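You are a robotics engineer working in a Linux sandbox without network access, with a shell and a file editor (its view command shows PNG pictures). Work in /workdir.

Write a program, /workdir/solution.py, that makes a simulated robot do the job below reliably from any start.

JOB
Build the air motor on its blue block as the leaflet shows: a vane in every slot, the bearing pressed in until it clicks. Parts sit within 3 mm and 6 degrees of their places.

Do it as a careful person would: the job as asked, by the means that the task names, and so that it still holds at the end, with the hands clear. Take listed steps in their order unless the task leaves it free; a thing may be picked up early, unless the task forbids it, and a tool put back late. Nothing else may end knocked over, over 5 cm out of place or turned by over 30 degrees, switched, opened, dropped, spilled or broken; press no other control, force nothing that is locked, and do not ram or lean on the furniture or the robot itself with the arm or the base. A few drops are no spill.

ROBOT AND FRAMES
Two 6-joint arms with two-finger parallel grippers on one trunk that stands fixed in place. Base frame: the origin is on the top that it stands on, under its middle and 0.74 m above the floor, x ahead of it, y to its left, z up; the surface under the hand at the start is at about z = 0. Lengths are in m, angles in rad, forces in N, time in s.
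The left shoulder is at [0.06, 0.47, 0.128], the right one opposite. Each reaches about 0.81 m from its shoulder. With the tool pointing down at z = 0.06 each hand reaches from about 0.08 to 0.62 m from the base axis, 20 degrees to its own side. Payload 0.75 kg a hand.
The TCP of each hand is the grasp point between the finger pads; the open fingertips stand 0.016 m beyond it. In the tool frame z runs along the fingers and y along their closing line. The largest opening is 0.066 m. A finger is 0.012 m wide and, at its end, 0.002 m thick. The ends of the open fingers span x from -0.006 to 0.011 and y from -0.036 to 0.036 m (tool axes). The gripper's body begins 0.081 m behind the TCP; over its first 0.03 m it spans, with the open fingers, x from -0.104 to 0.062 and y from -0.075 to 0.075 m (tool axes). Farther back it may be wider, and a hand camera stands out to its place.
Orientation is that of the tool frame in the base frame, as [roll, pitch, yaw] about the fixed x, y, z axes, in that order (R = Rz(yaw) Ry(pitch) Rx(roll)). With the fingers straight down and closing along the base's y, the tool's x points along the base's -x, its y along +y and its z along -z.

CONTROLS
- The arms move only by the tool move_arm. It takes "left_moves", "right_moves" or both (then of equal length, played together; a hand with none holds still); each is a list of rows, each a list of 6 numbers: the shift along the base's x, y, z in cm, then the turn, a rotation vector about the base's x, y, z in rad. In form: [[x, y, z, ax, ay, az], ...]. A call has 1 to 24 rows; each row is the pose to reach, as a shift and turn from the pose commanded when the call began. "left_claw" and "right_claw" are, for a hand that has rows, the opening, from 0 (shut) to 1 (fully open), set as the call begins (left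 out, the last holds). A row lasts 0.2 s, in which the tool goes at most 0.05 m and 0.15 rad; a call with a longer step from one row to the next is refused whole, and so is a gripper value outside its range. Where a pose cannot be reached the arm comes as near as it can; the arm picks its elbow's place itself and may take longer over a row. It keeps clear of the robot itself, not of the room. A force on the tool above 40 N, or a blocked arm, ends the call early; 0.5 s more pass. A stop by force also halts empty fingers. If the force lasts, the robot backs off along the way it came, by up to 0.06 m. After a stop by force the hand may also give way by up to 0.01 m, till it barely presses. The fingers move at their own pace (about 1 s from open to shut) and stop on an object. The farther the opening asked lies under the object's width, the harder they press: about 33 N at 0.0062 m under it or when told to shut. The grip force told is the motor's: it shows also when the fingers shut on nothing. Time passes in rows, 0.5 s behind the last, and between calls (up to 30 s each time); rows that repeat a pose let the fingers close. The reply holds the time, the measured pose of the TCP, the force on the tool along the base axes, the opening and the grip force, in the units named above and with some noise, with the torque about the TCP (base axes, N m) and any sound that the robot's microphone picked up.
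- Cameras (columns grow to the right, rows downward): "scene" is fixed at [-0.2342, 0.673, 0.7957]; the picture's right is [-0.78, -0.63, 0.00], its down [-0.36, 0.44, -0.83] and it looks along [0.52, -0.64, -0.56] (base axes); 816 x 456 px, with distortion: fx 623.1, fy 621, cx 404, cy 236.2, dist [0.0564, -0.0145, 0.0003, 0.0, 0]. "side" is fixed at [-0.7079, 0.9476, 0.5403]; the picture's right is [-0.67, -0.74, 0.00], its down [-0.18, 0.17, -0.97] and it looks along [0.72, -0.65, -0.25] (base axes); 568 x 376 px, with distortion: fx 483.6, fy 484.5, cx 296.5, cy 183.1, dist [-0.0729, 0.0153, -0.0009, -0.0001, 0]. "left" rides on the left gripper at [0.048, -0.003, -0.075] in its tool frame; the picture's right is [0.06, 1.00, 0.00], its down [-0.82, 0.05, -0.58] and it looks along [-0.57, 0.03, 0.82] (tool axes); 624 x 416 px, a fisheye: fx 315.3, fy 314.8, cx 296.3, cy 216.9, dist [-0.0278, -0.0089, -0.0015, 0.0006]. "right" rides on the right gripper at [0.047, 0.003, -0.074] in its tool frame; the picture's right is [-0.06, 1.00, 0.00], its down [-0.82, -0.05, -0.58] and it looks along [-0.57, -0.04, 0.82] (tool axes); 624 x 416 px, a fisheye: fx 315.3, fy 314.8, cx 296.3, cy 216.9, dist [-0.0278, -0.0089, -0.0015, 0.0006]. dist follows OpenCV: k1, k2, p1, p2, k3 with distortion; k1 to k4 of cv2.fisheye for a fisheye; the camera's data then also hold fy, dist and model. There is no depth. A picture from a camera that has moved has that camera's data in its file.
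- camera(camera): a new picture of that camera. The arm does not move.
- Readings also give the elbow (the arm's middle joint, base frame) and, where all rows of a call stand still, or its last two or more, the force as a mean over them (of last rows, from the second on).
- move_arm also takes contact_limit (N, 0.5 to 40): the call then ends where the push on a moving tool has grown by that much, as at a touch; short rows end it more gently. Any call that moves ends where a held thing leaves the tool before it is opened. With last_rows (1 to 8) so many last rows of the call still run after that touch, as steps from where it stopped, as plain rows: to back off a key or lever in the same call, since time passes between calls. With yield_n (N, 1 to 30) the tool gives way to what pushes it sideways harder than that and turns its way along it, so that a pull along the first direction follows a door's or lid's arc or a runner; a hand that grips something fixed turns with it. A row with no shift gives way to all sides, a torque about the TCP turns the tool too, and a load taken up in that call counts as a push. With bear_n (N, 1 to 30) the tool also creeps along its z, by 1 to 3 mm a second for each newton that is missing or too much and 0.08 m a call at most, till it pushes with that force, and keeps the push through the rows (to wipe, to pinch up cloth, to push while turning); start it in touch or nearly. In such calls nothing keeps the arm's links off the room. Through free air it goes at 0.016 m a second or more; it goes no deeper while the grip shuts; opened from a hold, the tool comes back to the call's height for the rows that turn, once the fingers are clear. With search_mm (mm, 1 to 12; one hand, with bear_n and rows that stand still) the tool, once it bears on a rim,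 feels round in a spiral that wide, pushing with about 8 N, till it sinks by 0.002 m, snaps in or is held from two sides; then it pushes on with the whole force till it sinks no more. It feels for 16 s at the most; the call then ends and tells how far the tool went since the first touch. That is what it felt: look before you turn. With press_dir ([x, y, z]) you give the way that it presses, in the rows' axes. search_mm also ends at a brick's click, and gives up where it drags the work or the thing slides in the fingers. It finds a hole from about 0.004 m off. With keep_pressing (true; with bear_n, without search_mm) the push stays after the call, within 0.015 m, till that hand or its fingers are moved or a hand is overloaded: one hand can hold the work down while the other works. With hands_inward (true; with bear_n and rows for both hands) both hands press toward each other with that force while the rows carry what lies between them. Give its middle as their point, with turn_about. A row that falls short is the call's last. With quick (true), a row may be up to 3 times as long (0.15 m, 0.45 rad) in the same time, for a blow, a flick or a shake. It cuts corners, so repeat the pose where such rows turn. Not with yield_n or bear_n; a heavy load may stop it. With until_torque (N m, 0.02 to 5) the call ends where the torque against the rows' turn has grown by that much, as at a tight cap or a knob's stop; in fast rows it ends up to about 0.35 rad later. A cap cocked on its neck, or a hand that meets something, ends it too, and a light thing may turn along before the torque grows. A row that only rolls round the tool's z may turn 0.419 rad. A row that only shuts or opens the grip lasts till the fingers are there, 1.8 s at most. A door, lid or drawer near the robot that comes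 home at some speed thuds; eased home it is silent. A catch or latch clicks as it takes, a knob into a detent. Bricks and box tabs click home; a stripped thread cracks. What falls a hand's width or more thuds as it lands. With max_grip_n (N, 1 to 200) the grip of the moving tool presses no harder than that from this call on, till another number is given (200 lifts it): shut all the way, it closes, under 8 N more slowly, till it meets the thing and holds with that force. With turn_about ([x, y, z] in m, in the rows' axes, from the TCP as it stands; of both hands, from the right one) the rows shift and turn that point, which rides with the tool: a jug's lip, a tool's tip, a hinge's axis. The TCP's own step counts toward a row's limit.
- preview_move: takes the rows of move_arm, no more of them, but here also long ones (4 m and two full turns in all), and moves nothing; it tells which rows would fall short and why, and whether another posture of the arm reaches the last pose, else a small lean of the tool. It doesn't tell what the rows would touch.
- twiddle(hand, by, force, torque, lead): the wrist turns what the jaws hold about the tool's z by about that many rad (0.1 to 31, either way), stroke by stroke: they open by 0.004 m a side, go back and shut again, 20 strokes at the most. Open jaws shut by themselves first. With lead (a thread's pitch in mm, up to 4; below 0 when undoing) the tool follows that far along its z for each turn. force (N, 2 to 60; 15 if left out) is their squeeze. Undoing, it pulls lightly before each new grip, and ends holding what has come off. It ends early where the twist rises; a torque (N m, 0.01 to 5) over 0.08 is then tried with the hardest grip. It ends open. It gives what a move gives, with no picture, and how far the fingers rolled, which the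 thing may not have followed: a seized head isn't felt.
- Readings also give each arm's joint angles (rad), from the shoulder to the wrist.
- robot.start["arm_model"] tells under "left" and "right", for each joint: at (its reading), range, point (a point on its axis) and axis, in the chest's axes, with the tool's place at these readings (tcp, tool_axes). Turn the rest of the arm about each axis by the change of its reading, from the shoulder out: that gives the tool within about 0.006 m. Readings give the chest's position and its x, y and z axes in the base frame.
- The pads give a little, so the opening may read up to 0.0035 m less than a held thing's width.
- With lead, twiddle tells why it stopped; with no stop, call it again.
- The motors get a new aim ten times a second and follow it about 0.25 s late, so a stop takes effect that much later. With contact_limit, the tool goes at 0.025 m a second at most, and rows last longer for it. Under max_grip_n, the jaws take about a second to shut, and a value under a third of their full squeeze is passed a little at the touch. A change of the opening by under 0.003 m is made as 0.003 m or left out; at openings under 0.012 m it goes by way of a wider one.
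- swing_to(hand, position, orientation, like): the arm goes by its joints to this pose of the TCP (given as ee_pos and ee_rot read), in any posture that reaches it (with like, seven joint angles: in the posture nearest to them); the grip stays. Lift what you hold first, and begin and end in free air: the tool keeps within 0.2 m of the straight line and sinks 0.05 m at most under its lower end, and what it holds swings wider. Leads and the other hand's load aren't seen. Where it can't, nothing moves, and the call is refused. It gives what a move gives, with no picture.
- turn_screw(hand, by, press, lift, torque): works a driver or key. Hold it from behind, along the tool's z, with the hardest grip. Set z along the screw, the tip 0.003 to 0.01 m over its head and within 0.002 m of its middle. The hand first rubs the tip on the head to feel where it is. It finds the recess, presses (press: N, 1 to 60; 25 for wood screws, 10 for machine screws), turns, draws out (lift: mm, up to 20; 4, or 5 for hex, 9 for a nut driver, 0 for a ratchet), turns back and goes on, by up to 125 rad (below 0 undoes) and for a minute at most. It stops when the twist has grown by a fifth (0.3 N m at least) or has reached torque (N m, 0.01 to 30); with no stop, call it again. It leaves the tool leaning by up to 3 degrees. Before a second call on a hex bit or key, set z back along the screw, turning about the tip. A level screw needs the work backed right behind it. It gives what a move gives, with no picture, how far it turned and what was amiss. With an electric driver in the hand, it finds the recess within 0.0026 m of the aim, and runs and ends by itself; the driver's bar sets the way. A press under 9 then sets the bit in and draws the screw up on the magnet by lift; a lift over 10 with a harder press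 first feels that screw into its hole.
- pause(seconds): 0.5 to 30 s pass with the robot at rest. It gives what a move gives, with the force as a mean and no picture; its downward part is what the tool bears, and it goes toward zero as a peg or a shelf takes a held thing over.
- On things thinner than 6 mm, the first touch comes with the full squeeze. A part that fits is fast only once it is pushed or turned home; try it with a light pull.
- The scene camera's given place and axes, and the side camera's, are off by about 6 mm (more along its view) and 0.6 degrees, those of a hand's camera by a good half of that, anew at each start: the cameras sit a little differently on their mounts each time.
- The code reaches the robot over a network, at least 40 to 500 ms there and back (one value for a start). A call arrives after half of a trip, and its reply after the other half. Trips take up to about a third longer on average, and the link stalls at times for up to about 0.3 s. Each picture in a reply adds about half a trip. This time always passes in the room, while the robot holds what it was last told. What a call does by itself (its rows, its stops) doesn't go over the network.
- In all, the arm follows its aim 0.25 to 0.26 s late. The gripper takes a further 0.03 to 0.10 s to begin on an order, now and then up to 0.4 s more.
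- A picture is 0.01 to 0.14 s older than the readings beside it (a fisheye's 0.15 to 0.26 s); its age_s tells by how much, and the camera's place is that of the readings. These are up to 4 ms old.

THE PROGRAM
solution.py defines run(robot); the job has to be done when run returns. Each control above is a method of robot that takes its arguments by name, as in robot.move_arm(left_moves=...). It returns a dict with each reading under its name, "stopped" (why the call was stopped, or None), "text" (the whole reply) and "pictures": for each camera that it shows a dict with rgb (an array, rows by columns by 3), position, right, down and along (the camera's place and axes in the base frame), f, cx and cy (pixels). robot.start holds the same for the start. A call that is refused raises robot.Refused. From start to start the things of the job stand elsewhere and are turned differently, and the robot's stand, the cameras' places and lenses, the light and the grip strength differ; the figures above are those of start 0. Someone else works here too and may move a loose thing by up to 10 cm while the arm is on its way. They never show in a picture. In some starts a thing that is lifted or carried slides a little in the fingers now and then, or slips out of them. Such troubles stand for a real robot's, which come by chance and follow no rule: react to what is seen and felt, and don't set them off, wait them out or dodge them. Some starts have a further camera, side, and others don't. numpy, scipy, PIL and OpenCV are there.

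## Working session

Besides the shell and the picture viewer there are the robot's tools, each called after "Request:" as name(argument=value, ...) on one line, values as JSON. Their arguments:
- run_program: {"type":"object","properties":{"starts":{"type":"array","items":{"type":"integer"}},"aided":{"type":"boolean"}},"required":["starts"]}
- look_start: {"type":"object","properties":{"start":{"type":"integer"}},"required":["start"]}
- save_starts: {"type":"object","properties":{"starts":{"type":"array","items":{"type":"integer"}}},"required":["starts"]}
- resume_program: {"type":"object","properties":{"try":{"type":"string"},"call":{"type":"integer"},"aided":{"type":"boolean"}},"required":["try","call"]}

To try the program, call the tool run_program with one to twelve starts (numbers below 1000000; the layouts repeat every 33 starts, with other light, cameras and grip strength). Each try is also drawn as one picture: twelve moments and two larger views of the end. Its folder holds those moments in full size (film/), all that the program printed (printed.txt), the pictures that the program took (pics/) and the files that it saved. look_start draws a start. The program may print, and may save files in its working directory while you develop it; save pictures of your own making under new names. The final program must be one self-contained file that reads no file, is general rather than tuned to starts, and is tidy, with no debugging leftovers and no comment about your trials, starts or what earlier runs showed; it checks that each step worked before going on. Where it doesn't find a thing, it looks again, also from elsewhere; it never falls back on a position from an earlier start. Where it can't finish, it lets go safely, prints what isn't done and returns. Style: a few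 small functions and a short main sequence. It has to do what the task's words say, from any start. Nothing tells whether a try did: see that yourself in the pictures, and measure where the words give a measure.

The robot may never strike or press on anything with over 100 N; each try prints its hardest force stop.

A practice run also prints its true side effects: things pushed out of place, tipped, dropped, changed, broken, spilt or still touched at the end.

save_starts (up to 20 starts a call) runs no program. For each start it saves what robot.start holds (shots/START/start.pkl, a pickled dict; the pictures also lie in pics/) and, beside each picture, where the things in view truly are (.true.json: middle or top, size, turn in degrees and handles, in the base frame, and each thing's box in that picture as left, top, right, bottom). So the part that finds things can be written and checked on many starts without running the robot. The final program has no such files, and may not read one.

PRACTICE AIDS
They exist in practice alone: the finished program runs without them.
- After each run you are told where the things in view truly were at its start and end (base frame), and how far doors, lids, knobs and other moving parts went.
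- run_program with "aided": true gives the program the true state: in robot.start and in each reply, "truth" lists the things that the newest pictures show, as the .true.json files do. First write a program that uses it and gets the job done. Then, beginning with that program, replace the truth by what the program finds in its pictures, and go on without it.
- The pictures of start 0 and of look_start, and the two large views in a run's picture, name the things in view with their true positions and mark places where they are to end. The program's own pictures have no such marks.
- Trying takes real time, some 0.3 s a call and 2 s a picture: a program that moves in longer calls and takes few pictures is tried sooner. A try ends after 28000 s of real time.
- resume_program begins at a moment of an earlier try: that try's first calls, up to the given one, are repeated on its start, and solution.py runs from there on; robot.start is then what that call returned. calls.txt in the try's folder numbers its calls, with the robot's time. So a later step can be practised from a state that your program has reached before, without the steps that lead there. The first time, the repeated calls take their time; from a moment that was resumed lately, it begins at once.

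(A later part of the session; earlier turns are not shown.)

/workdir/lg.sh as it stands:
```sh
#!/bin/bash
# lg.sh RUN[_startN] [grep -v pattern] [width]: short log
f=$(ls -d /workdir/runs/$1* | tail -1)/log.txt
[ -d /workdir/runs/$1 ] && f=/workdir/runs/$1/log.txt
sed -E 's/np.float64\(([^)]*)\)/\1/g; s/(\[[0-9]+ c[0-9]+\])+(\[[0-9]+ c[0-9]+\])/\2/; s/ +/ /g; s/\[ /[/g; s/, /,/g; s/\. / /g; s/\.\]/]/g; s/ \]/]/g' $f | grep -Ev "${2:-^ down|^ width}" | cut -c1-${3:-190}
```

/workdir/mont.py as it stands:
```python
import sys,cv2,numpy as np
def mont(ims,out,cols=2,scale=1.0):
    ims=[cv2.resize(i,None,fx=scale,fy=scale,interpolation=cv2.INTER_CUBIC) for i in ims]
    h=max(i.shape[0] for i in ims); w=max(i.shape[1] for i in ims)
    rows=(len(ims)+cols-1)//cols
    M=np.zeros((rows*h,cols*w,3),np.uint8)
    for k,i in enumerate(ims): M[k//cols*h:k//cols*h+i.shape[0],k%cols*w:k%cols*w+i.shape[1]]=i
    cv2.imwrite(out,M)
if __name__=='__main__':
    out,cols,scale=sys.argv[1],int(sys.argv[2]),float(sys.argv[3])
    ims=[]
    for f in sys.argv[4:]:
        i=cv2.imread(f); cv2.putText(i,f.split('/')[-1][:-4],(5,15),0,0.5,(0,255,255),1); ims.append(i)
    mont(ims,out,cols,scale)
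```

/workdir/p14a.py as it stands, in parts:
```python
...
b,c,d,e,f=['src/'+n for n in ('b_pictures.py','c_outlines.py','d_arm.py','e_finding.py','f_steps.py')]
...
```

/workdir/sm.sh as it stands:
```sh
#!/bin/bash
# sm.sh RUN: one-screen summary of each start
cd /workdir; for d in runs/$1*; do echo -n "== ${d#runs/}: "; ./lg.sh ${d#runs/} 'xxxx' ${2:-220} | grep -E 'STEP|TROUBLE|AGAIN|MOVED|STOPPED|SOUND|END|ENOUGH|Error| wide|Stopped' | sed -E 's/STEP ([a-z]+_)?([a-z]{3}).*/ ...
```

Request:
run_program(starts=[199,200,202,49,44,58,69,25,46,47], aided=true)

```text
start 199: the program ran to its end; ended at 817 s after 427 calls; force stops 0; side effects: none; picture: runs/071_start199/film.png
truly, at the start (base frame, m): motor bench block middle [0.155, 0.015, 0.017], turned -52.0 degrees; motor cylinder middle [0.305, -0.106, 0.023], turned -164.0 degrees; dowel pin middle [0.285, 0.052, 0.039], turned -96.0 degrees; motor rotor middle [0.203, 0.165, 0.02], turned -98.0 degrees; rotor vane middle [0.313, -0.281, 0.028], turned -11.0 degrees; rotor vane middle [0.306, -0.317, 0.028], turned -11.0 degrees; rotor vane middle [0.299, -0.352, 0.028], turned -11.0 degrees; rotor vane middle [0.293, -0.387, 0.028], turned -11.0 degrees; rotor vane middle [0.286, -0.423, 0.028], turned -11.0 degrees; rotor vane middle [0.28, -0.458, 0.028], turned -11.0 degrees; front end plate middle [0.4, -0.215, 0.006], turned -116.0 degrees; ball bearing middle [0.167, -0.269, 0.004], turned 124.0 degrees; vane holder middle [0.296, -0.37, 0.009], turned -101.0 degrees; fuse stand middle [0.275, 0.79, 0.007], turned 0.0 degrees
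truly, at the end (base frame, m): motor bench block middle [0.155, 0.015, 0.017], turned -52.0 degrees; motor cylinder middle [0.155, 0.015, 0.053], turned -51.0 degrees; dowel pin middle [0.174, 0.031, 0.048], turned -174.0 degrees; motor rotor middle [0.155, 0.015, 0.061], turned -51.0 degrees; rotor vane middle [0.313, -0.281, 0.028], turned -10.0 degrees; rotor vane middle [0.306, -0.316, 0.028], turned -10.0 degrees; rotor vane middle [0.3, -0.352, 0.028], turned -10.0 degrees; rotor vane middle [0.293, -0.387, 0.028], turned -10.0 degrees; rotor vane middle [0.15, 0.002, 0.052], turned 69.0 degrees; rotor vane middle [0.28, -0.458, 0.028], turned -10.0 degrees; front end plate middle [0.4, -0.215, 0.006], turned -116.0 degrees; ball bearing middle [0.167, -0.269, 0.004], turned 124.0 degrees; vane holder middle [0.297, -0.37, 0.009], turned -100.0 degrees; fuse stand middle [0.275, 0.79, 0.007], turned 0.0 degrees

start 200: the program ran to its end; ended at 425 s after 207 calls; force stops 0; side effects: none; picture: runs/071_start200/film.png
truly, at the start (base frame, m): motor bench block middle [0.391, -0.175, 0.017], turned -9.0 degrees; motor cylinder middle [0.167, 0.115, 0.023], turned -35.0 degrees; dowel pin middle [0.294, 0.171, 0.039], turned -76.0 degrees; motor rotor middle [0.203, 0.005, 0.042], turned -158.0 degrees; rotor vane middle [0.196, -0.077, 0.028], turned 21.0 degrees; rotor vane middle [0.209, -0.111, 0.028], turned 21.0 degrees; rotor vane middle [0.221, -0.144, 0.028], turned 21.0 degrees; rotor vane middle [0.234, -0.178, 0.028], turned 21.0 degrees; rotor vane middle [0.247, -0.211, 0.028], turned 21.0 degrees; rotor vane middle [0.26, -0.245, 0.028], turned 21.0 degrees; front end plate middle [0.329, -0.348, 0.006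], turned 44.0 degrees; ball bearing middle [0.393, 0.038, 0.004], turned -54.0 degrees; vane holder middle [0.228, -0.161, 0.009], turned -69.0 degrees; rotor holder middle [0.285, 0.208, 0.01], turned -76.0 degrees; air motor leaflet middle [0.577, -0.027, 0.133], turned -89.0 degrees
truly, at the end (base frame, m): motor bench block middle [0.391, -0.175, 0.017], turned -9.0 degrees; motor cylinder middle [0.173, 0.134, 0.023], turned -5.0 degrees; dowel pin middle [0.394, -0.151, 0.048], turned 170.0 degrees; motor rotor middle [0.203, 0.005, 0.042], turned -158.0 degrees; rotor vane middle [0.196, -0.077, 0.028], turned 21.0 degrees; rotor vane middle [0.209, -0.111, 0.028], turned 21.0 degrees; rotor vane middle [0.221, -0.144, 0.028], turned 21.0 degrees; rotor vane middle [0.234, -0.178, 0.028], turned 21.0 degrees; rotor vane middle [0.247, -0.211, 0.028], turned 21.0 degrees; rotor vane middle [0.26, -0.245, 0.028], turned 21.0 degrees; front end plate middle [0.329, -0.348, 0.006], turned 44.0 degrees; ball bearing middle [0.393, 0.038, 0.004], turned -54.0 degrees

start 202: the program ran to its end; ended at 1484 s after 701 calls; force stops 0; side effects: none; picture: runs/071_start202/film.png
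truly, at the start (base frame, m): motor bench block middle [0.16, -0.153, 0.017], turned 112.0 degrees; motor cylinder middle [0.16, 0.152, 0.023], turned 179.0 degrees; dowel pin middle [0.07, 0.217, 0.039], turned -57.0 degrees; motor rotor middle [0.085, 0.098, 0.042], turned -174.0 degrees; rotor vane middle [0.044, -0.094, 0.028], turned -1.0 degrees; rotor vane middle [0.043, -0.13, 0.028], turned -1.0 degrees; rotor vane middle [0.043, -0.166, 0.028], turned -1.0 degrees; rotor vane middle [0.042, -0.202, 0.028], turned -1.0 degrees; rotor vane middle [0.041, -0.238, 0.028], turned -1.0 degrees; rotor vane middle [0.041, -0.274, 0.028], turned -1.0 degrees; front end plate middle [-0.115, -0.004, 0.006], turned -42.0 degrees; ball bearing middle [0.21, 0.01, 0.004], turned -135.0 degrees; air motor leaflet middle [0.358, -0.049, 0.133], turned -89.0 degrees; vane holder middle [0.042, -0.184, 0.009], turned -91.0 degrees; rotor holder middle [0.049, 0.248, 0.01], turned -57.0 degrees
truly, at the end (base frame, m): motor bench block middle [0.16, -0.153, 0.017], turned 112.0 degrees; motor cylinder middle [0.159, -0.153, 0.053], turned 113.0 degrees; dowel pin middle [0.137, -0.162, 0.048], turned 55.0 degrees; motor rotor middle [0.159, -0.153, 0.061], turned 172.0 degrees; rotor vane middle [0.154, -0.14, 0.052], turned 111.0 degrees; rotor vane middle [0.173, -0.155, 0.052], turned -8.0 degrees; rotor vane middle [0.146, -0.151, 0.052], turned 171.0 degrees; rotor vane middle [0.165, -0.167, 0.052], turned -69.0 degrees; rotor vane middle [0.151, -0.164, 0.052], turned 51.0 degrees; front end plate middle [0.16, -0.153, 0.081], turned 113.0 degrees; ball bearing middle [0.16, -0.153, 0.085], turned -131.0 degrees

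start 49: the program ran to its end; ended at 1000 s after 519 calls; force stops 0; side effects: none; picture: runs/071_start49/film.png
truly, at the start (base frame, m): motor bench block middle [0.247, 0.091, 0.017], turned -88.0 degrees; motor cylinder middle [0.448, 0.089, 0.023], turned -174.0 degrees; dowel pin middle [0.276, 0.226, 0.039], turned -77.0 degrees; motor rotor middle [0.364, 0.058, 0.042], turned -120.0 degrees; rotor vane middle [0.091, -0.107, 0.028], turned 27.0 degrees; rotor vane middle [0.107, -0.139, 0.028], turned 27.0 degrees; rotor vane middle [0.124, -0.171, 0.028], turned 27.0 degrees; rotor vane middle [0.14, -0.203, 0.028], turned 27.0 degrees; rotor vane middle [0.157, -0.235, 0.028], turned 27.0 degrees; rotor vane middle [0.173, -0.266, 0.028], turned 27.0 degrees; front end plate middle [0.297, -0.117, 0.006], turned 157.0 degrees; ball bearing middle [0.128, -0.036, 0.004], turned 1.0 degrees; rotor holder middle [0.267, 0.263, 0.01], turned -77.0 degrees; air motor leaflet middle [0.619, -0.047, 0.133], turned -88.0 degrees; vane holder middle [0.132, -0.187, 0.009], turned -63.0 degrees
truly, at the end (base frame, m): motor bench block middle [0.247, 0.091, 0.017], turned -88.0 degrees; motor cylinder middle [0.247, 0.091, 0.053], turned -86.0 degrees; dowel pin middle [0.271, 0.092, 0.048], turned -177.0 degrees; motor rotor middle [0.247, 0.091, 0.061], turned -142.0 degrees; rotor vane middle [0.235, 0.082, 0.052], turned 38.0 degrees; rotor vane middle [0.233, 0.097, 0.052], turned -19.0 degrees; rotor vane middle [0.258, 0.101, 0.052], turned 40.0 degrees; rotor vane middle [0.248, 0.076, 0.052], turned 98.0 degrees; rotor vane middle [0.405, -0.347, 0.022], turned 34.0 degrees; rotor vane middle [0.172, -0.27, 0.028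], turned 27.0 degrees; front end plate middle [0.297, -0.117, 0.006], turned 157.0 degrees; ball bearing middle [0.128, -0.036, 0.004], turned 1.0 degrees; rotor holder middle [0.267, 0.262, 0.01], turned -77.0 degrees

start 44: the program ran to its end; ended at 1032 s after 590 calls; force stops 0; side effects: none; picture: runs/071_start44/film.png
truly, at the start (base frame, m): motor bench block middle [0.355, -0.111, 0.017], turned 89.0 degrees; motor cylinder middle [0.323, -0.24, 0.023], turned 157.0 degrees; dowel pin middle [0.284, 0.188, 0.039], turned -118.0 degrees; motor rotor middle [0.348, 0.034, 0.042], turned 120.0 degrees; rotor vane middle [0.167, -0.263, 0.028], turned 17.0 degrees; rotor vane middle [0.177, -0.298, 0.028], turned 17.0 degrees; rotor vane middle [0.188, -0.332, 0.028], turned 17.0 degrees; rotor vane middle [0.198, -0.367, 0.028], turned 17.0 degrees; rotor vane middle [0.209, -0.401, 0.028], turned 17.0 degrees; rotor vane middle [0.219, -0.436, 0.028], turned 17.0 degrees; front end plate middle [0.323, -0.35, 0.006], turned -35.0 degrees; ball bearing middle [0.249, -0.154, 0.004], turned -82.0 degrees; vane holder middle [0.193, -0.35, 0.009], turned -73.0 degrees; air motor leaflet middle [0.55, -0.084, 0.133], turned -85.0 degrees; rotor holder middle [0.301, 0.222, 0.01], turned -118.0 degrees
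truly, at the end (base frame, m): motor bench block middle [0.355, -0.111, 0.017], turned 89.0 degrees; motor cylinder middle [0.355, -0.111, 0.053], turned 88.0 degrees; dowel pin middle [0.33, -0.11, 0.048], turned -60.0 degrees; motor rotor middle [0.355, -0.11, 0.061], turned 90.0 degrees; rotor vane middle [0.343, -0.117, 0.052], turned 30.0 degrees; rotor vane middle [0.355, -0.127, 0.052], turned 89.0 degrees; rotor vane middle [0.342, -0.103, 0.052], turned -31.0 degrees; rotor vane middle [0.367, -0.118, 0.052], turned 150.0 degrees; rotor vane middle [0.355, -0.096, 0.052], turned -92.0 degrees; rotor vane middle [0.369, -0.102, 0.052], turned 30.0 degrees; front end plate middle [0.355, -0.11, 0.081], turned 90.0 degrees; ball bearing middle [0.355, -0.11, 0.085], turned -81.0 degrees; vane holder middle [0.197, -0.347, 0.009], turned -73.0 degrees; fuse stand middle [0.275, 0.79, 0.007], turned 0.0 degrees

start 58: the program ran to its end; ended at 510 s after 191 calls; force stops 0; side effects: none; picture: runs/071_start58/film.png
truly, at the start (base frame, m): motor bench block middle [0.293, 0.02, 0.017], turned -144.0 degrees; motor cylinder middle [0.287, -0.219, 0.023], turned -133.0 degrees; dowel pin middle [0.279, 0.205, 0.039], turned -85.0 degrees; motor rotor middle [0.142, 0.16, 0.042], turned -133.0 degrees; rotor vane middle [0.082, -0.125, 0.028], turned 19.0 degrees; rotor vane middle [0.094, -0.159, 0.028], turned 19.0 degrees; rotor vane middle [0.105, -0.194, 0.028], turned 19.0 degrees; rotor vane middle [0.117, -0.228, 0.028], turned 19.0 degrees; rotor vane middle [0.129, -0.262, 0.028], turned 19.0 degrees; rotor vane middle [0.14, -0.296, 0.028], turned 19.0 degrees; front end plate middle [0.194, -0.421, 0.006], turned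 -159.0 degrees; ball bearing middle [0.36, -0.407, 0.004], turned -137.0 degrees; air motor leaflet middle [0.544, -0.032, 0.133], turned -93.0 degrees; rotor holder middle [0.276, 0.243, 0.01], turned -85.0 degrees; vane holder middle [0.111, -0.211, 0.009], turned -71.0 degrees
truly, at the end (base frame, m): motor bench block middle [0.293, 0.02, 0.017], turned -144.0 degrees; motor cylinder middle [0.287, -0.219, 0.023], turned -133.0 degrees; dowel pin middle [0.323, 0.027, 0.036], turned -15.0 degrees; motor rotor middle [0.142, 0.16, 0.042], turned -133.0 degrees; rotor vane middle [0.082, -0.125, 0.028], turned 19.0 degrees; rotor vane middle [0.094, -0.159, 0.028], turned 19.0 degrees; rotor vane middle [0.105, -0.194, 0.028], turned 19.0 degrees; rotor vane middle [0.117, -0.228, 0.028], turned 19.0 degrees; rotor vane middle [0.129, -0.262, 0.028], turned 19.0 degrees; rotor vane middle [0.14, -0.296, 0.028], turned 19.0 degrees; front end plate middle [0.194, -0.421, 0.006], turned -159.0 degrees; ball bearing middle [0.36, -0.407, 0.004], turned -137.0 degrees; fuse stand middle [0.225, 0.84, 0.007], turned 0.0 degrees

start 69: the program ran to its end; ended at 1038 s after 592 calls; force stops 0; side effects: none; picture: runs/071_start69/film.png
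truly, at the start (base frame, m): motor bench block middle [0.208, 0.001, 0.017], turned 85.0 degrees; motor cylinder middle [0.088, 0.166, 0.023], turned 28.0 degrees; dowel pin middle [0.21, 0.255, 0.039], turned -103.0 degrees; motor rotor middle [0.326, 0.108, 0.042], turned -131.0 degrees; rotor vane middle [0.052, -0.161, 0.028], turned 31.0 degrees; rotor vane middle [0.071, -0.192, 0.028], turned 31.0 degrees; rotor vane middle [0.089, -0.222, 0.028], turned 31.0 degrees; rotor vane middle [0.108, -0.253, 0.028], turned 31.0 degrees; rotor vane middle [0.126, -0.284, 0.028], turned 31.0 degrees; rotor vane middle [0.145, -0.315, 0.028], turned 31.0 degrees; front end plate middle [0.248, -0.207, 0.006], turned 157.0 degrees; ball bearing middle [0.282, -0.099, 0.004], turned 35.0 degrees; air motor leaflet middle [0.491, -0.061, 0.133], turned -88.0 degrees; rotor holder middle [0.219, 0.293, 0.01], turned -103.0 degrees; vane holder middle [0.098, -0.238, 0.009], turned -59.0 degrees
truly, at the end (base frame, m): motor bench block middle [0.208, 0.001, 0.017], turned 85.0 degrees; motor cylinder middle [0.208, 0.0, 0.053], turned 85.0 degrees; dowel pin middle [0.183, 0.003, 0.048], turned -94.0 degrees; motor rotor middle [0.208, 0.001, 0.061], turned -155.0 degrees; rotor vane middle [0.207, -0.013, 0.052], turned 85.0 degrees; front end plate middle [0.208, 0.001, 0.081], turned 85.0 degrees; ball bearing middle [0.208, 0.001, 0.085], turned 30.0 degrees; rotor holder middle [0.22, 0.292, 0.01], turned -103.0 degrees

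start 25: the program ran to its end; ended at 1327 s after 622 calls; force stops 0; side effects: none; picture: runs/071_start25/film.png
truly, at the start (base frame, m): motor bench block middle [0.293, 0.02, 0.017], turned -144.0 degrees; motor cylinder middle [0.287, -0.219, 0.023], turned -133.0 degrees; dowel pin middle [0.279, 0.205, 0.039], turned -85.0 degrees; motor rotor middle [0.142, 0.16, 0.042], turned -133.0 degrees; rotor vane middle [0.082, -0.125, 0.028], turned 19.0 degrees; rotor vane middle [0.094, -0.159, 0.028], turned 19.0 degrees; rotor vane middle [0.105, -0.194, 0.028], turned 19.0 degrees; rotor vane middle [0.117, -0.228, 0.028], turned 19.0 degrees; rotor vane middle [0.129, -0.262, 0.028], turned 19.0 degrees; rotor vane middle [0.14, -0.296, 0.028], turned 19.0 degrees; front end plate middle [0.194, -0.421, 0.006], turned -159.0 degrees; ball bearing middle [0.36, -0.407, 0.004], turned -137.0 degrees; air motor leaflet middle [0.544, -0.032, 0.133], turned -93.0 degrees; rotor holder middle [0.276, 0.243, 0.01], turned -85.0 degrees; vane holder middle [0.111, -0.211, 0.009], turned -71.0 degrees
truly, at the end (base frame, m): motor bench block middle [0.293, 0.02, 0.017], turned -144.0 degrees; motor cylinder middle [0.294, 0.019, 0.053], turned -146.0 degrees; dowel pin middle [0.308, -0.001, 0.048], turned -145.0 degrees; motor rotor middle [0.293, 0.019, 0.061], turned -147.0 degrees; rotor vane middle [0.294, 0.005, 0.052], turned 93.0 degrees; rotor vane middle [0.304, 0.027, 0.052], turned 34.0 degrees; rotor vane middle [0.292, 0.034, 0.052], turned 93.0 degrees; rotor vane middle [0.28, 0.026, 0.052], turned -26.0 degrees; rotor vane middle [0.306, 0.013, 0.052], turned -26.0 degrees; front end plate middle [0.293, 0.019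, 0.081], turned -144.0 degrees; ball bearing middle [0.293, 0.019, 0.085], turned -44.0 degrees; fuse stand middle [0.225, 0.84, 0.007], turned 0.0 degrees; rotor holder middle [0.276, 0.244, 0.01], turned -85.0 degrees

start 46: the program ran to its end; ended at 1442 s after 679 calls; force stops 0; side effects: none; picture: runs/071_start46/film.png
truly, at the start (base frame, m): motor bench block middle [0.378, -0.084, 0.017], turned 3.0 degrees; motor cylinder middle [0.258, -0.146, 0.023], turned -32.0 degrees; dowel pin middle [0.396, 0.044, 0.039], turned -102.0 degrees; motor rotor middle [0.175, -0.257, 0.042], turned 66.0 degrees; rotor vane middle [0.373, -0.209, 0.028], turned -3.0 degrees; rotor vane middle [0.371, -0.245, 0.028], turned -3.0 degrees; rotor vane middle [0.369, -0.281, 0.028], turned -3.0 degrees; rotor vane middle [0.368, -0.317, 0.028], turned -3.0 degrees; rotor vane middle [0.366, -0.353, 0.028], turned -3.0 degrees; rotor vane middle [0.364, -0.389, 0.028], turned -3.0 degrees; front end plate middle [0.282, -0.465, 0.006], turned 66.0 degrees; ball bearing middle [0.306, -0.22, 0.004], turned 175.0 degrees; fuse stand middle [0.275, 0.69, 0.007], turned 0.0 degrees; vane holder middle [0.368, -0.299, 0.009], turned -93.0 degrees; air motor leaflet middle [0.581, -0.277, 0.133], turned -96.0 degrees; rotor holder middle [0.404, 0.081, 0.01], turned -102.0 degrees
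truly, at the end (base frame, m): motor bench block middle [0.378, -0.084, 0.017], turned 3.0 degrees; motor cylinder middle [0.378, -0.083, 0.053], turned 1.0 degrees; dowel pin middle [0.377, -0.059, 0.048], turned -123.0 degrees; motor rotor middle [0.378, -0.083, 0.061], turned 63.0 degrees; rotor vane middle [0.393, -0.083, 0.052], turned 4.0 degrees; rotor vane middle [0.385, -0.07, 0.052], turned 65.0 degrees; rotor vane middle [0.369, -0.071, 0.052], turned -55.0 degrees; rotor vane middle [0.386, -0.097, 0.052], turned 123.0 degrees; rotor vane middle [0.364, -0.084, 0.052], turned 4.0 degrees; rotor vane middle [0.37, -0.099, 0.052], turned 65.0 degrees; front end plate middle [0.378, -0.083, 0.081], turned 2.0 degrees; ball bearing middle [0.378, -0.083, 0.085], turned -125.0 degrees; fuse stand middle [0.275, 0.69, 0.007], turned 0.0 degrees; vane holder middle [0.369, -0.304, 0.009], turned -93.0 degrees

start 47: the program ran to its end; ended at 1395 s after 677 calls; force stops 0; side effects: motor vane0 is still touched; picture: runs/071_start47/film.png
truly, at the start (base frame, m): motor bench block middle [0.208, -0.092, 0.017], turned -172.0 degrees; motor cylinder middle [0.176, 0.033, 0.023], turned 77.0 degrees; dowel pin middle [0.304, 0.103, 0.039], turned -85.0 degrees; motor rotor middle [0.392, 0.083, 0.042], turned -136.0 degrees; rotor vane middle [0.182, -0.2, 0.028], turned -5.0 degrees; rotor vane middle [0.179, -0.236, 0.028], turned -5.0 degrees; rotor vane middle [0.176, -0.272, 0.028], turned -5.0 degrees; rotor vane middle [0.174, -0.308, 0.028], turned -5.0 degrees; rotor vane middle [0.171, -0.344, 0.028], turned -5.0 degrees; rotor vane middle [0.168, -0.379, 0.028], turned -5.0 degrees; front end plate middle [0.327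, -0.25, 0.006], turned -93.0 degrees; ball bearing middle [0.254, -0.254, 0.004], turned 147.0 degrees; vane holder middle [0.175, -0.29, 0.009], turned -95.0 degrees; air motor leaflet middle [0.546, -0.114, 0.133], turned -93.0 degrees; rotor holder middle [0.3, 0.14, 0.01], turned -85.0 degrees; fuse stand middle [0.225, 0.79, 0.007], turned 0.0 degrees
truly, at the end (base frame, m): motor bench block middle [0.207, -0.092, 0.017], turned -172.0 degrees; motor cylinder middle [0.207, -0.093, 0.053], turned -173.0 degrees; dowel pin middle [0.21, -0.117, 0.05], turned -50.0 degrees; motor rotor middle [0.207, -0.092, 0.061], turned 129.0 degrees; rotor vane middle [0.215, -0.076, 0.127], turned 69.0 degrees; rotor vane middle [0.221, -0.09, 0.052], turned -171.0 degrees; rotor vane middle [0.198, -0.081, 0.052], turned 129.0 degrees; rotor vane middle [0.193, -0.094, 0.052], turned 8.0 degrees; rotor vane middle [0.216, -0.103, 0.052], turned -51.0 degrees; rotor vane middle [0.202, -0.106, 0.052], turned -112.0 degrees; front end plate middle [0.327, -0.25, 0.006], turned -93.0 degrees; ball bearing middle [0.254, -0.254, 0.004], turned 147.0 degrees; vane holder middle [0.295, -0.116, 0.097], turned -23.0 degrees; rotor holder middle [0.301, 0.14, 0.01], turned -85.0 degrees; air motor leaflet middle [0.546, -0.114, 0.133], turned -93.0 degrees
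```

```bash
cd /workdir; ./sm.sh 071 110; for n in 199 200; do ./lg.sh 071_start$n xxxx 170 | tail -12; done; grep -h "^leaflet" runs/071*/log.txt | sed 's/leaflet //' | tr -s ' ' | tr '\n' ';'
```

```text
== 071_start199: ove;bea;par;pin;[31 c125] AGAIN;[36 c132] AGAIN;[41 c139] AGAIN;[50 c150] AGAIN;cyl;pin;rot;rot;van;w;van;w;!vane cannot be seen;w;!vane cannot be seen;w;!vane cannot be seen;w;!vane cannot be seen;Stopped;END 427 1324 [cyl [0 0 53] 0/0,pin [-1 25 48] -122/0,rot [0 0 61] 0/0,[(52,13.9,;
== 071_start200: ove;bea;par;pin;cyl;w;!cylinder cannot be seen in the fingers;!a place is out of reach;!a place is out of reach;!a place is out of reach;Stopped;END 207 647 [pin [-1 24 48] 179/0,[]];
== 071_start202: ove;bea;par;pin;cyl;pin;rot;w;rot;van;van;van;w;van;w;[160 c429] AGAIN;[165 c438] AGAIN;[170 c447] AGAIN;[174 c454] AGAIN;[179 c463] AGAIN;[184 c472] AGAIN;[188 c479] AGAIN;van;van;van;pla;bea;bea;snap;END 701 2550 [cyl [0 1 53] 0/0,pin [0 25 48] -57/0,rot [0 1 61] 59/0,pla [0 0;
== 071_start25: ove;bea;par;pin;[28 c113] AGAIN;cyl;pin;rot;rot;van;van;[125 c333] AGAIN;van;van;van;van;van;pla;bea;bea;snap;END 622 2377 [cyl [0 1 53] -2/0,pin [0 26 48] 0/1,rot [1 1 61] -2/0,pla [1 1 ;
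== 071_start44: ove;bea;par;pin;cyl;pin;w;rot;rot;van;van;van; AGAIN;van;van;van;van;pla;bea;bea;snap;END 590 2036 [cyl [0 0 53] 0/0,pin [1 25 48] -149/0,rot [1 0 61] 0/0,pla [1 0;
== 071_start46: ove;bea;par;pin;cyl; AGAIN; AGAIN;pin;rot; AGAIN;rot;van;van;van;van;van;van; AGAIN; AGAIN;van;pla;bea;bea;snap;END 679 2588 [cyl [0 1 53] -2/0,pin [0 25 48] -126/1,rot [0 1 61] 59/0,pla [0;
== 071_start47: ove;bea;par;pin;w;cyl;w;pin;rot;SLIP;thud;!arm met something on its way;w;w; AGAIN;rot;van;MOVED vane holder [0.175,-0.29,0.009] -95.0 -> [0.182,-0.266,0.01] -94.0 0;van;van;van;w;w;!vane cannot be seen;w;van;van;w;[215 c652] AGAIN;w;!rotor cannot be seen;w;!cylinder and the rotor cannot be seen;w;!block and the cylinder and the rotor cannot be seen;w;!cylinder and the rotor cannot be seen;ENOUGH;END 678 2337 [cyl [0 1 53] 0/0,pin [1 25 50] 122/1,rot [0 0 61] -58/0,[(52,14.;
== 071_start49: ove;bea;par;pin;cyl;SLIP;thud;!arm met something on its way;pin;rot;rot;van;van;[139 c368] AGAIN;van;van;van;!a place is out of reach;!a place is out of reach;!a place is out of reach;!a place is out of reach;Stopped;END 519 1784 [cyl [0 0 53] 2/0,pin [0 24 48] -89/0,rot [0 0 61] -54/0,[(52,14.9;
== 071_start58: ove;bea;par;pin;[28 c114] AGAIN;w;!pin cannot be seen;w;!pin cannot be seen;w;!pin cannot be seen;w;!pin cannot be seen;Stopped;END 191 699 [pin [-28 12 36] 129/83,[]];
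== 071_start69: ove;bea;par;pin;cyl;pin;rot;rot;van;van;van;van;van;van;van;pla;bea;bea;snap;END 592 1960 [cyl [-1 0 53] 0/0,pin [0 25 48] -179/0,rot [0 0 61] 120/0,pla [;
TROUBLE set_vane the vane cannot be seen
 truth [('block',[155,15,17],0),('cylinder',[155,15,53],0),('pin',[174,31,48],0),('rotor',[155,15,61],0),('vane',[313,-281,28],0),('vane',[306,-316,28],0),('vane',[300,-3
 slot costs [2.36 2.97 2.42 3.05 3.65 3.83 4.51 4.38 4.33 4.44 2.6 3.21] [2,3,4,5,6,7,8,9,10,11]
 guesses vane holder [0.6,0.87,0.87,0.74,0.74,0.83,0.83]
[159 c415] spot vane holder True 109 98 [-0.36 0.01] true-off [-2 1] 179
plan vane right 2.41 lean 0.45 [0.41 -0.47 2.71 -0.39 0.6 0.92] [1.18 0.31 1.62 0.48 1.02 -1.24]
[160 c419] wide [('vane holder',127,105),('vane',40,7)][161 c419] -> [0 0 0] [(127,106),(40,7)]
lost sight [('vane holder',127,106),('vane',40,7)]
TROUBLE set_vane the vane cannot be seen
 truth [('block',[155,15,17],0),('cylinder',[155,15,53],0),('pin',[174,31,48],0),('rotor',[155,15,61],0),('vane',[313,-281,28],0),('vane',[306,-316,28],0),('vane',[300,-3
Stopped,as the vane cannot be seen Not done: set vane,set vane,set vane,set vane,set vane,check vanes,set plate,set bearing,press bearing
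END 427 1324 cam 296 move 934 cpu 87 ['cyl [0 0 53] 0/0','pin [-1 25 48] -122/0','rot [0 0 61] 0/0',[(52,13.9,0)]]
TROUBLE set_cylinder a place is out of reach
 truth [('block',[391,-175,17],0),('cylinder',[444,-15,116],34),('pin',[394,-151,48],0),('rotor',[203,5,42],0),('vane',[196,-77,28],0),('vane',[209,-111,28],0),('vane',[2
 guesses block [0.6,0.42,0.82,0.34,0.33]
[59 c194] spot block True 127 108 [0.13 -0.23] true-off [6 -9] 0
TROUBLE set_cylinder a place is out of reach
 truth [('block',[391,-175,17],0),('cylinder',[448,-16,126],35),('pin',[394,-151,48],0),('rotor',[203,5,42],0),('vane',[196,-77,28],0),('vane',[209,-111,28],0),('vane',[2
Stopped,as a place is out of reach Not done: set cylinder,press pin,set rotor,square rotor,set vane,set vane,set vane,set vane,set vane,set vane,check vanes,set plate,set
 down [-0.19 -0.57 9.12 1.32 2.35] 2.7 true [-5 6 4] tilt 0
 down [-0.6 -0.39 3.57 1.36 1.38] 3.3 true [-4 6 5] tilt 0
 down [-1.23 0.56 -1.99 1.39 1.41] 1.6 true [-5 6 4] tilt 0
 down [-0.46 -1.7 -1.66 3.06 2.4] -1.6 true [-4 6 5] tilt 0
END 207 647 cam 153 move 457 cpu 32 ['pin [-1 24 48] 179/0',[]]
0.9 None;0.9 None;0.9 6;true-off [-4. -5.] -1;0.63 13;0.63 13;0.87 10;0.87 13;true-off [ 3. -13.] -2;0.86 11;0.73 11;0.82 18;true-off [-18. -1.] 1;0.72 38;0.88 18;0.9 9;true-off [-4. -8.] -2;0.7 31;0.88 26;0.89 6;true-off [ 0. -6.] -1;0.92 25;0.92 25;0.88 3;true-off [-1. -3.] 1;0.91 16;0.91 16;0.88 8;true-off [-6. -6.] 0;0.84 3;0.67 11;0.89 13;true-off [ 1. -13.] -3;0.74 36;0.89 18;0.9 9;true-off [-4. -8.] -2;0.79 36;0.89 19;0.9 9;true-off [-1. -9.] -0;
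```

```bash
cd /workdir && ./lg.sh 071_start199 'truth|CHECK' 150 | grep -E -B1 -A7 'spot vane holder' | head -34; echo ======; ./lg.sh 071_start200 'truth|CHECK' 170 | sed -n '/STEP set_cylinder/,$p' | head -24
```

```text
 guesses vane holder [0.6,0.94]
[14 c76] spot vane holder True 108 105 [-1.95 -2.2] true-off [-3 -0] 180
seek pin stand [(76,3),(67,6),(59,4),(58,6),(53,2)]
 guesses pin stand [0.6,0.93]
[15 c80] spot pin stand True 84 82 [-0.85 -3.62] true-off [-1 -1] -0
seek cylinder [(62,2),(61,2),(55,4),(46,1),(45,2)]
 guesses cylinder [0.6,0.8,0.8]
[16 c84] spot cylinder True 146 120 [-0.83 1.12] true-off [-2 -1] -0
seek front plate [(77,2),(76,3),(75,0),(74,3),(66,5)]
--
 guesses vane holder [0.6,0.86,0.86,0.76,0.76,0.86,0.86]
[129 c327] spot vane holder True 98 88 [7.02 35.4] true-off [4 35] 180
plan vane right 1.83 lean 0.15 [0.26 -0.33 2.55 -0.07 0.79 0.52] [1.39 0.36 1.5 -0.01 1.14 0.22]
[130 c331] wide [('vane holder',121,40),('vane',46,30)][131 c331] -> [1.3 0.01 0.47] [(115,78),(46,36)]
 settle vane [2.1 2 11.1 14.3 6.6] [(115,78),(46,36)]
[132 c333] settle vane [1.4 -0.7 -1.4 7.4 2] [(110,73),(40,34)]
[133 c335] settle vane [-0.3 1.9 0.1 7.1 -0.2] [(108,75),(46,33)]
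[134 c337] settle vane [-0.2 0.6 -0.1 6.4 -3.3] [(109,73),(40,37)]
[135 c340] round [-0.61 -0.77 0.23 4.78 6.08] [(95,59),(40,39)]
--
 guesses vane holder [0.6,0.88,0.88,0.68,0.67,0.6,0.62]
[148 c372] spot vane holder True 103 94 [-8.1 -35.41] true-off [-4 -0] 179
plan vane right 1.91 lean 0.15 [0.26 -0.33 2.55 -0.07 0.79 0.51] [1.3 0.41 1.42 0.15 1.23 -0.97]
[149 c376] settle vane [1.2 2.1 12.4 34.6 4.2] [(128,72),(46,23)]
[150 c378] wide [('vane holder',119,72),('vane',40,12)][151 c378] -> [5 0 0] [(114,94),(40,11)]
lost sight [('vane holder',114,94),('vane',40,11)]
TROUBLE set_vane the vane cannot be seen
 slot costs [1.92 2.99 2 3.07 3.21 3.85 4.53 4.04 4.33 4.02 2.14 3.22] [2,3,4,5,6,7,8,9,10,11]
 guesses vane holder [0.6,0.89,0.89,0.72,0.73,0.86,0.86]
[152 c387] spot vane holder True 107 99 [-3.03 0.49] true-off [-2 1] 179
plan vane right 2.0 lean 0.3 [0.31 -0.39 2.61 -0.17 0.69 0.64] [1.24 0.35 1.52 0.3 1.11 -1.09]
[153 c391] wide [('vane holder',130,107),('vane',40,9)][154 c391] -> [0 -5 0] [(130,110),(40,7)]
lost sight [('vane holder',130,110),('vane',40,7)]
TROUBLE set_vane the vane cannot be seen
======
STEP set_cylinder
 guesses cylinder [0.6,0.77,0.75]
[50 c168] spot cylinder True 146 115 [0.04 -0.33] true-off [8 -3] -0
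 relay cylinder [2.39 3.77] 2.68 [array([0.12,0.05]),array([0.18,0.13])]
plan cylinder left 1.11 lean 0.0 [-1.26 0.23 1.94 0 0.99 0.69] [-1.42 0.37 1.72 0 1.08 -0.66]
[51 c171] wide [('cylinder',144,59)][52 c171] -> [-1.78 -3.52 -0.69] [(144,111)]
 settle cylinder [-2.1 2.5 15.1 12.1 15.3] [(144,111)]
[53 c173] settle cylinder [0 0.7 1 1.7 2.6] [(145,120)]
[54 c176] round [0.67 1.25 -0.37 1.89 -1.14] [(136,106)]
 width 0.0567 33.4
[56 c179] guesses cylinder [0.26,0.18,0.23,0.25,0.11,0.2,0.07,-0.06]
TROUBLE set_cylinder the cylinder cannot be seen in the fingers
 guesses block [0.6,0.47,0.74,0.35,0.15]
[57 c184] spot block True 107 82 [0.95 -2.79] true-off [5 -8] 0
TROUBLE set_cylinder a place is out of reach
 guesses block [0.6,0.37,0.76,0.31,0.31]
[58 c189] spot block True 113 89 [0.69 -0.31] true-off [6 -8] 0
TROUBLE set_cylinder a place is out of reach
 guesses block [0.6,0.42,0.82,0.34,0.33]
[59 c194] spot block True 127 108 [0.13 -0.23] true-off [6 -9] 0
TROUBLE set_cylinder a place is out of reach
Stopped,as a place is out of reach Not done: set cylinder,press pin,set rotor,square rotor,set vane,set vane,set vane,set vane,set vane,set vane,check vanes,set plate,set
 down [-0.19 -0.57 9.12 1.32 2.35] 2.7 true [-5 6 4] tilt 0
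 down [-0.6 -0.39 3.57 1.36 1.38] 3.3 true [-4 6 5] tilt 0
```

```bash
cd /workdir && ./lg.sh 071_start58 'truth|CHECK' 170 | sed -n '/STEP set_pin/,$p' | head -42
```

```text
STEP set_pin
 guesses pin stand [0.6,0.95]
[20 c98] spot pin stand True 90 89 [-0.06 -0.37] true-off [4 -2] -1
plan pin left 3.48 lean 0.3 [-0.81 0.01 2.25 -0.18 0.65 0.59] [-0.98 0.63 1.19 -0.27 1.27 1.37]
[21 c101] settle pin [-1.8 -0.1 10.9 17.2 4.6] [(40,40),(45,41)]
[22 c103] settle pin [0.1 -0.2 1.5 4.8 -1.1] [(40,40),(45,43)]
[23 c106] round [-0.65 0.83 -1.31 3.71 6.04] [(35,35),(45,44)]
 width 0.0027 30.6
[24 c109] guesses pin [0.83,0.75,0.26,0.03,0.74,0.75,0.34,-0.08]
 held 45 45 [0.07 0.06 0.24 4.28 0.41] true [-4 4 1] tilt 0
[25 c112] guesses pin [0.47,0.26,0.27,0.11,0.48,0.43,0.32,-0.11]
[26 c112] peek pin 48 36 [-4.71 -1.82 -0.22 184.65 9.45] true [-2 4 -1] tilt 1 
[27 c114] guesses pin [0.4,0.55,0.65,-0.13,0.61,0.55,0.58,0.65]
[28 c114] AGAIN
[29 c117] guesses pin [0.51,0.71,0.71,0.09,0.67,0.57,0.41,0.57]
[30 c117] peek pin 48 38 [1.45 0.4 -2.7 31.19 -0.99] true [-2 4 1] tilt 11 
[31 c119] guesses pin [0.88,0.55,0.18,-0.12,0.66,0.6,0.56,0.65]
 settle pin [-0.4 -0.4 8.1 2.5 0.2] [(128,109),(48,34)]
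[32 c121] guesses pin [0.75,0.74,-0.08,-0.11,0.69,0.6,0.66,0.18]
 settle pin [1.1 -0.6 -0.2 2.3 -4.2] [(127,96),(48,33)]
[33 c123] settle pin [-0.5 -0 0.9 5 0.9] [(127,99),(48,40)]
[34 c125] lower pin 12.4 [-0.3 -0.2 0.2 2.6 4.2] 0.2 [(122,93),(37,31)] true [-1 4 2] tilt 10
[35 c127] push 0 [1.62 -0.76 12.9] [-6.16 4.03 3.2] [-10.2,15.0,0.1] [0 -2 4 -1 -3 0] ['pin [-3 26 64] 0/10']
[36 c129] push 2.5 [1.51 -0.84 12.84] [-4.42 -2.24 -0.26] [4.7,-4.4,12.4] [3 -1 -0 -5 -1 1] ['pin [-3 25 64] 0/9']
[37 c131] push 5.0 [1.18 -0.55 12.81] [-6.08 -5.07 0.62] [11.6,-13.0,16.5] [4 -0 -4 -6 -1 3] ['pin [-3 25 64] 0/10']
[38 c133] push 7.5 [1.24 1.01 12.12] [2.04 -10.5 -0.09] [11.3,-13.7,16.8] [4 -2 -3 -6 -4 4] ['pin [-4 24 63] 0/12']
[39 c135] push 10.0 [2.42 4.09 9.82] [10.7 -11.93 0.24] [12.6,-11.4,19.4] [4 -5 -1 -0 -7 4] ['pin [-9 21 62] 4/20']
[40 c137] push 10.0 [4.98 5.63 3.9] [20.04 -8.96 -2.19] [-7.0,20.3,14.0] [5 -8 5 9 -9 2] ['pin [-14 21 59] 0/30']
[41 c139] push 10.0 [4.62 5.65 1.05] [17.18 -7.11 -4.15] [9.1,0.2,20.0] [10 -5 5 22 -6 2] ['pin [-16 21 58] 0/33']
[42 c141] push 10.0 [3.67 4.79 -3.12] [7.31 -1.85 9.79] [9.4,1.6,18.0] [15 -3 2 34 2 3] ['pin [-17 20 57] -2/36']
[43 c143] eased [3.67 4.77 -3.18] [4.62 -1.89 6.02] [0.7,6.9,7.2] ['pin [-18 20 57] -2/36']
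[44 c145] eased [3.76 4.57 -3.03] [2.95 -1.64 5.19] [-7.1,20.9,6.9] ['pin [-17 21 57] -2/36']
[45 c149] wide [('block',119,116),('pin',45,7)][46 c149] -> [0 0 0] [(119,116),(45,8)]
lost sight [('block',119,116),('pin',45,8)]
TROUBLE set_pin the pin cannot be seen
plan pin right 2.05 lean 0.3 [0.98 0.56 1.36 0.31 1.06 -1.08] [0.98 0.56 1.36 0.31 1.06 -1.08]
[47 c162] wide [('block',135,128),('pin',43,3)][48 c162] -> [5 0 0] [(138,132),(47,11)]
lost sight [('block',138,132),('pin',47,11)]
TROUBLE set_pin the pin cannot be seen
plan pin right 2.07 lean 0.3 [1 0.53 1.41 0.25 0.97 -0.79] [1 0.53 1.41 0.25 0.97 -0.79]
[49 c172] wide [('block',142,136),('pin',45,11)][50 c172] -> [0 0 0] [(142,136),(45,12)]
lost sight [('block',142,136),('pin',45,12)]
```

```bash
cd /workdir && cat ovs.py; python - <<'E'
import cv2,numpy as np
def o(run,n,c,s): 
    im=cv2.imread(f'/workdir/runs/071_start{run}/ov{n:03d}.jpg')[2*c[1]:2*c[3],2*c[0]:2*c[2]]
    return cv2.putText(cv2.resize(im,s,interpolation=cv2.INTER_AREA),f'{run}:{n}',(5,20),0,.6,(0,255,255),1)
top=np.hstack([o(199,129,(0,0,624,416),(660,440)),o(200,55,(130,20,460,240),(660,440))])
bot=np.hstack([o(58,n,(240,70,350,230),(264,384)) for n in (24,26,28,30,33)])
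cv2.imwrite('/workdir/v/a.png',np.vstack([top,bot]))
E
```

```text
"""ovs.py cols scale x0,y0,x1,y1 run:n ... -> v/a.png"""
import sys,cv2,glob,os
from mont import mont
if os.path.exists('v/a.png'): os.remove('v/a.png')
x0,y0,x1,y1=map(int,sys.argv[3].split(',')); ims=[]
for a in sys.argv[4:]:
    if ':' in a: r,a=a.split(':'); run=sorted(glob.glob('runs/'+r.replace('_','_start')))[-1]
    im=cv2.imread(f'{run}/ov{int(a):03d}.jpg')[y0:y1,x0:x1].copy(); cv2.putText(im,r+':'+a,(5,im.shape[0]-8),0,.7,(0,255,255),2); ims.append(im)
mont(ims,'v/a.png',int(sys.argv[1]),float(sys.argv[2]))
```

View /workdir/v/a.png

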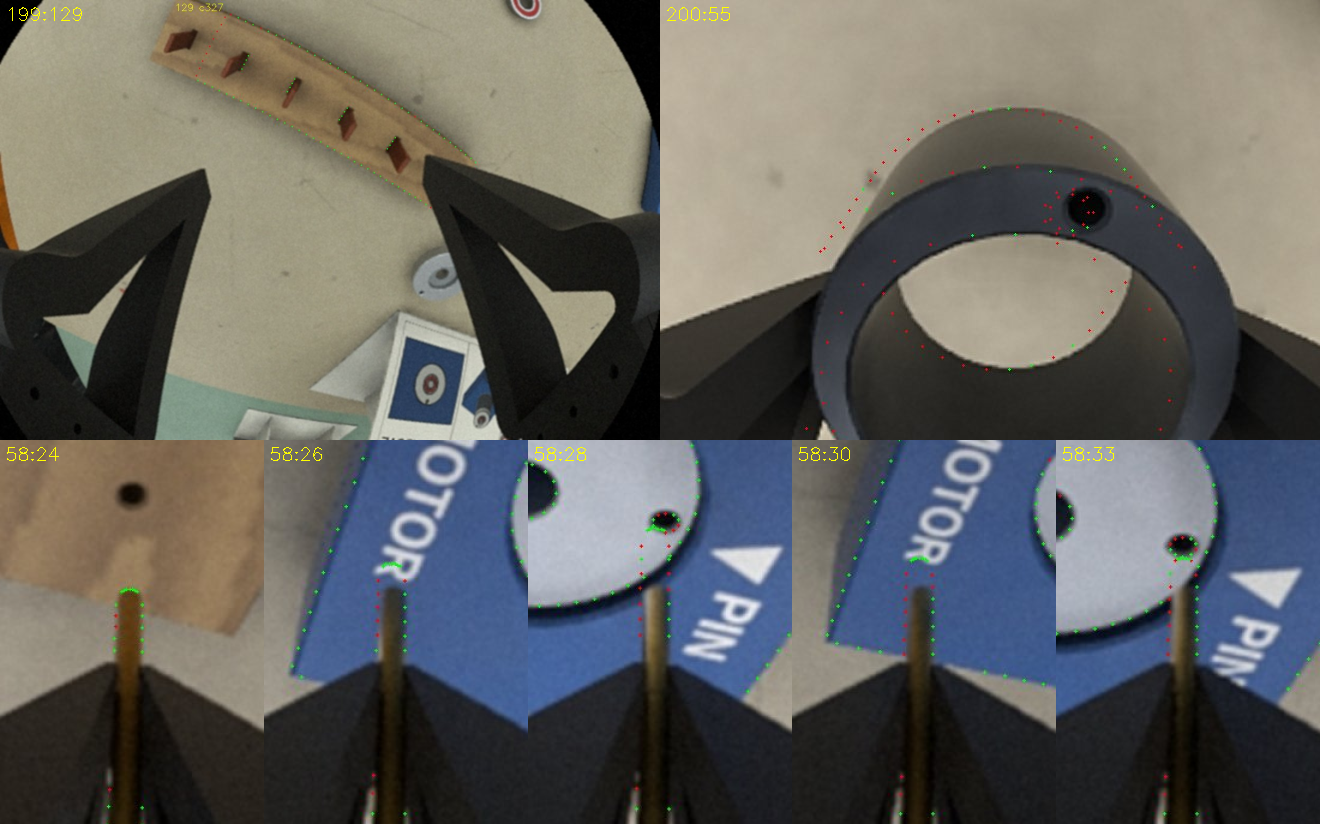

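```bash
cd /workdir && ./lg.sh 071_start200 'truth|CHECK' 170 | grep -E 'calibrate|held|peek' | cut -c1-150 | sed -n '1,6p;12,16p'; echo ====; ./lg.sh 071_start49 'truth|CHECK|guesses' 170 | grep -B14 -A4 -m1 'out of reach';  ./lg.sh 071_start49 'truth|CHECK|guesses' 170 | grep -E 'slot costs|turned|slots' ; echo =====; ./lg.sh 071_start47 'truth|CHECK|guesses' 150 | grep -B16 -A3 -m1 'c652'
```

```text
[1 c12]calibrate [(166,142,0.7924035785747967),(76,47,0.4064985842705538)] [1 -1 -9 -8 -12 -22 0 -3 -1 -2 2 2 -6 8]
[2 c14]calibrate [(168,138,0.7524989609965633),(76,60,0.7676047307126497)] [2 -1 -13 -7 -6 -25 0 -4 0 -3 2 2 -12 11]
[3 c16]calibrate [(168,142,0.7667722387423164),(76,52,0.6048327039520078)] [0 0 -15 -4 -4 -31 0 -4 0 -2 2 3 -12 11]
[4 c19]calibrate [(168,147,0.8245168286484519),(76,46,0.5800780916067255)] [1 -1 -13 -5 -7 -29 0 -4 0 -2 2 4 -12 11]
[5 c22]calibrate [(167,140,0.7579608496775193),(76,59,0.5076572218866106)] [2 -1 -13 -6 -7 -29 0 -4 0 -2 2 4 -13 12]
[6 c24]calibrate [(168,144,0.788748754146255),(76,55,0.7722898459335907)] [1 -1 -12 -2 -8 -34 0 -3 0 -2 2 4 -13 12]
[12 c40]calibrate [(157,154,0.9287995859447279),(76,76,0.8879652920498879)] [-1 0 0 -7 0 40 0 0 2 3 -2 -1 -6 -2]
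 held 50 50 [0.7 -0.51 -0.6 12.72 -1.65] true [-10 4 -0] tilt 1
 peek pin 50 50 [-0.43 0.24 -0.52 1.96 -0.14] true [-5 4 -1] tilt 2 
====
[180 c474] lower vane 41.0 [-0.4 0.4 -1.8 2 2.7] -2.3 [(52,52),(13,10),(87,59),(64,39),(27,19)] true [-0 2 -2] tilt 1
[181 c476] lower vane 34.0 [0.2 0.1 0.9 1 5.8] -1.8 [(52,51),(13,11),(82,57),(56,38),(23,17)] true [0 2 -1] tilt 1
[182 c478] lower vane 29.0 [0.1 0.2 0.8 2.7 6] -0.6 [(51,51),(13,12),(76,50),(48,32),(18,10)] true [-0 2 -1] tilt 1
 sunk [-1.02 0.29 14.09 2.69 -1.75] 3.1 -85 -1 [2.6,4.8,4.0]
[183 c483] ends [-5.5 14.5 -5.5 12.5 12.9 14.5] 36.0 [(52,14.9,0),(52,15.0,0),(52,15.0,0),(52,15.2,0)]
STEP set_vane
 slot costs [inf inf inf inf 7.41 7.74 inf inf 3.04 2.75 2.96 2.67] [0,1,4,5]
[184 c485] spot vane holder True 104 95 [0.86 -2.19] true-off [-1 -3] -1
plan vane right 7.41 lean 0.3 [1.36 -0.28 2.52 -0.35 0.73 1.18] [1.22 0.77 0.8 0.15 1.29 -0.48]
[185 c489] settle vane [1.2 -1.8 13.1 3.6 10.8] [(127,115),(46,36)]
[186 c491] settle vane [-0.9 0.3 0 0.8 8.1] [(125,110),(40,40)]
[187 c494] round [-0.33 0.73 0.39 1.72 12.25] [(111,95),(40,40)]
 width 0.0017 33.5
 held 43 42 [1.07 0.1 -0 19.69 -6.59] true [1 3 1] tilt 0
TROUBLE set_vane a place is out of reach
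[189 c502] spot block True 66 66 [0.78 0.34] true-off [1 -1] -0
TROUBLE set_vane a place is out of reach
[190 c505] spot block True 72 71 [0.24 -0.35] true-off [1 -2] -0
TROUBLE set_vane a place is out of reach
[114 c311] slots 0.3 0.29
 slot costs [3.61 6.37 3.4 6.92 3.47 6.74 3.11 2.91 2.64 2.44 4.74 6.01] [0,1,2,3,4,5,6,7,8,9,10,11]
 slot costs [6.01 inf 5.94 7.31 5.98 inf 3.07 2.86 2.66 2.45 inf inf] [0,1,2,3,4,5,6,7,10,11]
 slot costs [inf inf 6.95 7.19 inf inf 3.07 2.86 2.7 2.49 inf inf] [0,1,2,3,4,5,10,11]
 slot costs [inf inf 7.08 7.35 inf inf 3.07 2.84 2.76 2.53 inf inf] [0,1,4,5,10,11]
 turned -1.08 [1.25 -2.08 0.43 9.04 0.91] [-4.3,10.8,1.0]
[168 c447] slots -0.0 0.21
 slot costs [inf inf inf inf 7.41 7.74 inf inf 3.04 2.75 2.96 2.67] [0,1,4,5]
=====
[202 c625] lower vane 41.0 [-0.5 -0.2 -0.9 3.4 -0.9] 1.7 [(61,59),(4,3),(68,47),(38,35),(19,12)] true [-2 -0 -0] tilt 1
[203 c627] lower vane 34.0 [-0.1 0.1 1.2 3.1 0.4] 1.3 [(62,59),(1,1),(63,43),(31,28),(17,13)] true [-3 -1 -1] tilt 1
[204 c629] lower vane 29.0 [-0.5 -0.3 -0.1 2.1 4] -0.5 [(60,58),(0,0),(51,32),(23,21),(14,1)] true [-2 -0 -1] tilt 1
 sunk [0.09 -0.26 27.61 1.96 -0.65] 0.0 92 3 [0.4,-0.3,4.6]
[205 c634] ends [-5.5 14.5 13.7 13.7 -5.5 13.7] 39.0 [(52,13.2,0),(52,13.6,0),(52,14.1,0),(52,14.9,0),(52,15.2,0)]
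STEP set_vane
 slot costs [1.93 2.04 1.81 1.92 1.9 2.02 2.2 2.31 3.47 3.33 2.23 2.35] [8,9]
[206 c637] spot vane holder True 96 70 [-0.8 -16.8] true-off [1 -16] 179
plan vane right 3.31 lean 0.15 [1.21 -0.02 2.22 -0.18 0.91 1.42] [1.19 0.19 1.75 0.01 1.07 0.05]
[207 c640] wide [('vane holder',119,79),('vane',40,7)][208 c640] -> [0.39 16.14 0.34] [(127,121),(40,39)]
 settle vane [-0.3 21.7 7.9 64.8 -33] [(127,121),(40,39)]
[209 c642] settle vane [0.4 -0.8 0.1 20.9 8.2] [(112,109),(40,34)]
[210 c645] round [0.26 0.02 0.23 2.86 13.53] [(95,86),(40,35)]
 width 0.0018 32.8
[212 c648] held 38 32 [-4.06 -0.07 0.13 98.25 -4.17] true [-3 -1 1] tilt 4
 peek vane 38 31 [0.39 -0.12 -0.12 10.36 -0.59] true [-3 -1 -1] tilt 7 
[215 c652] AGAIN
[217 c654] peek vane 40 35 [2.81 0.3 0.75 84.98 -9.11] true [-3 -3 0] tilt 17 
[218 c656] wide [('block',55,23),('pin',0,0),('cylinder',58,21),('rotor',90,29),('vane',40,18)][219 c656] -> [0 0 0] [(55,23),(0,0),(58,25),(90,26),(4
lost sight [('block',55,23),('pin',0,0),('cylinder',58,25),('rotor',90,26),('vane',40,18)]
```

```bash
cd /workdir && python ovs.py 2 0.53 0,0,1248,832 071_200:1 6 071_47:210 212
```

```text
(no output)
```

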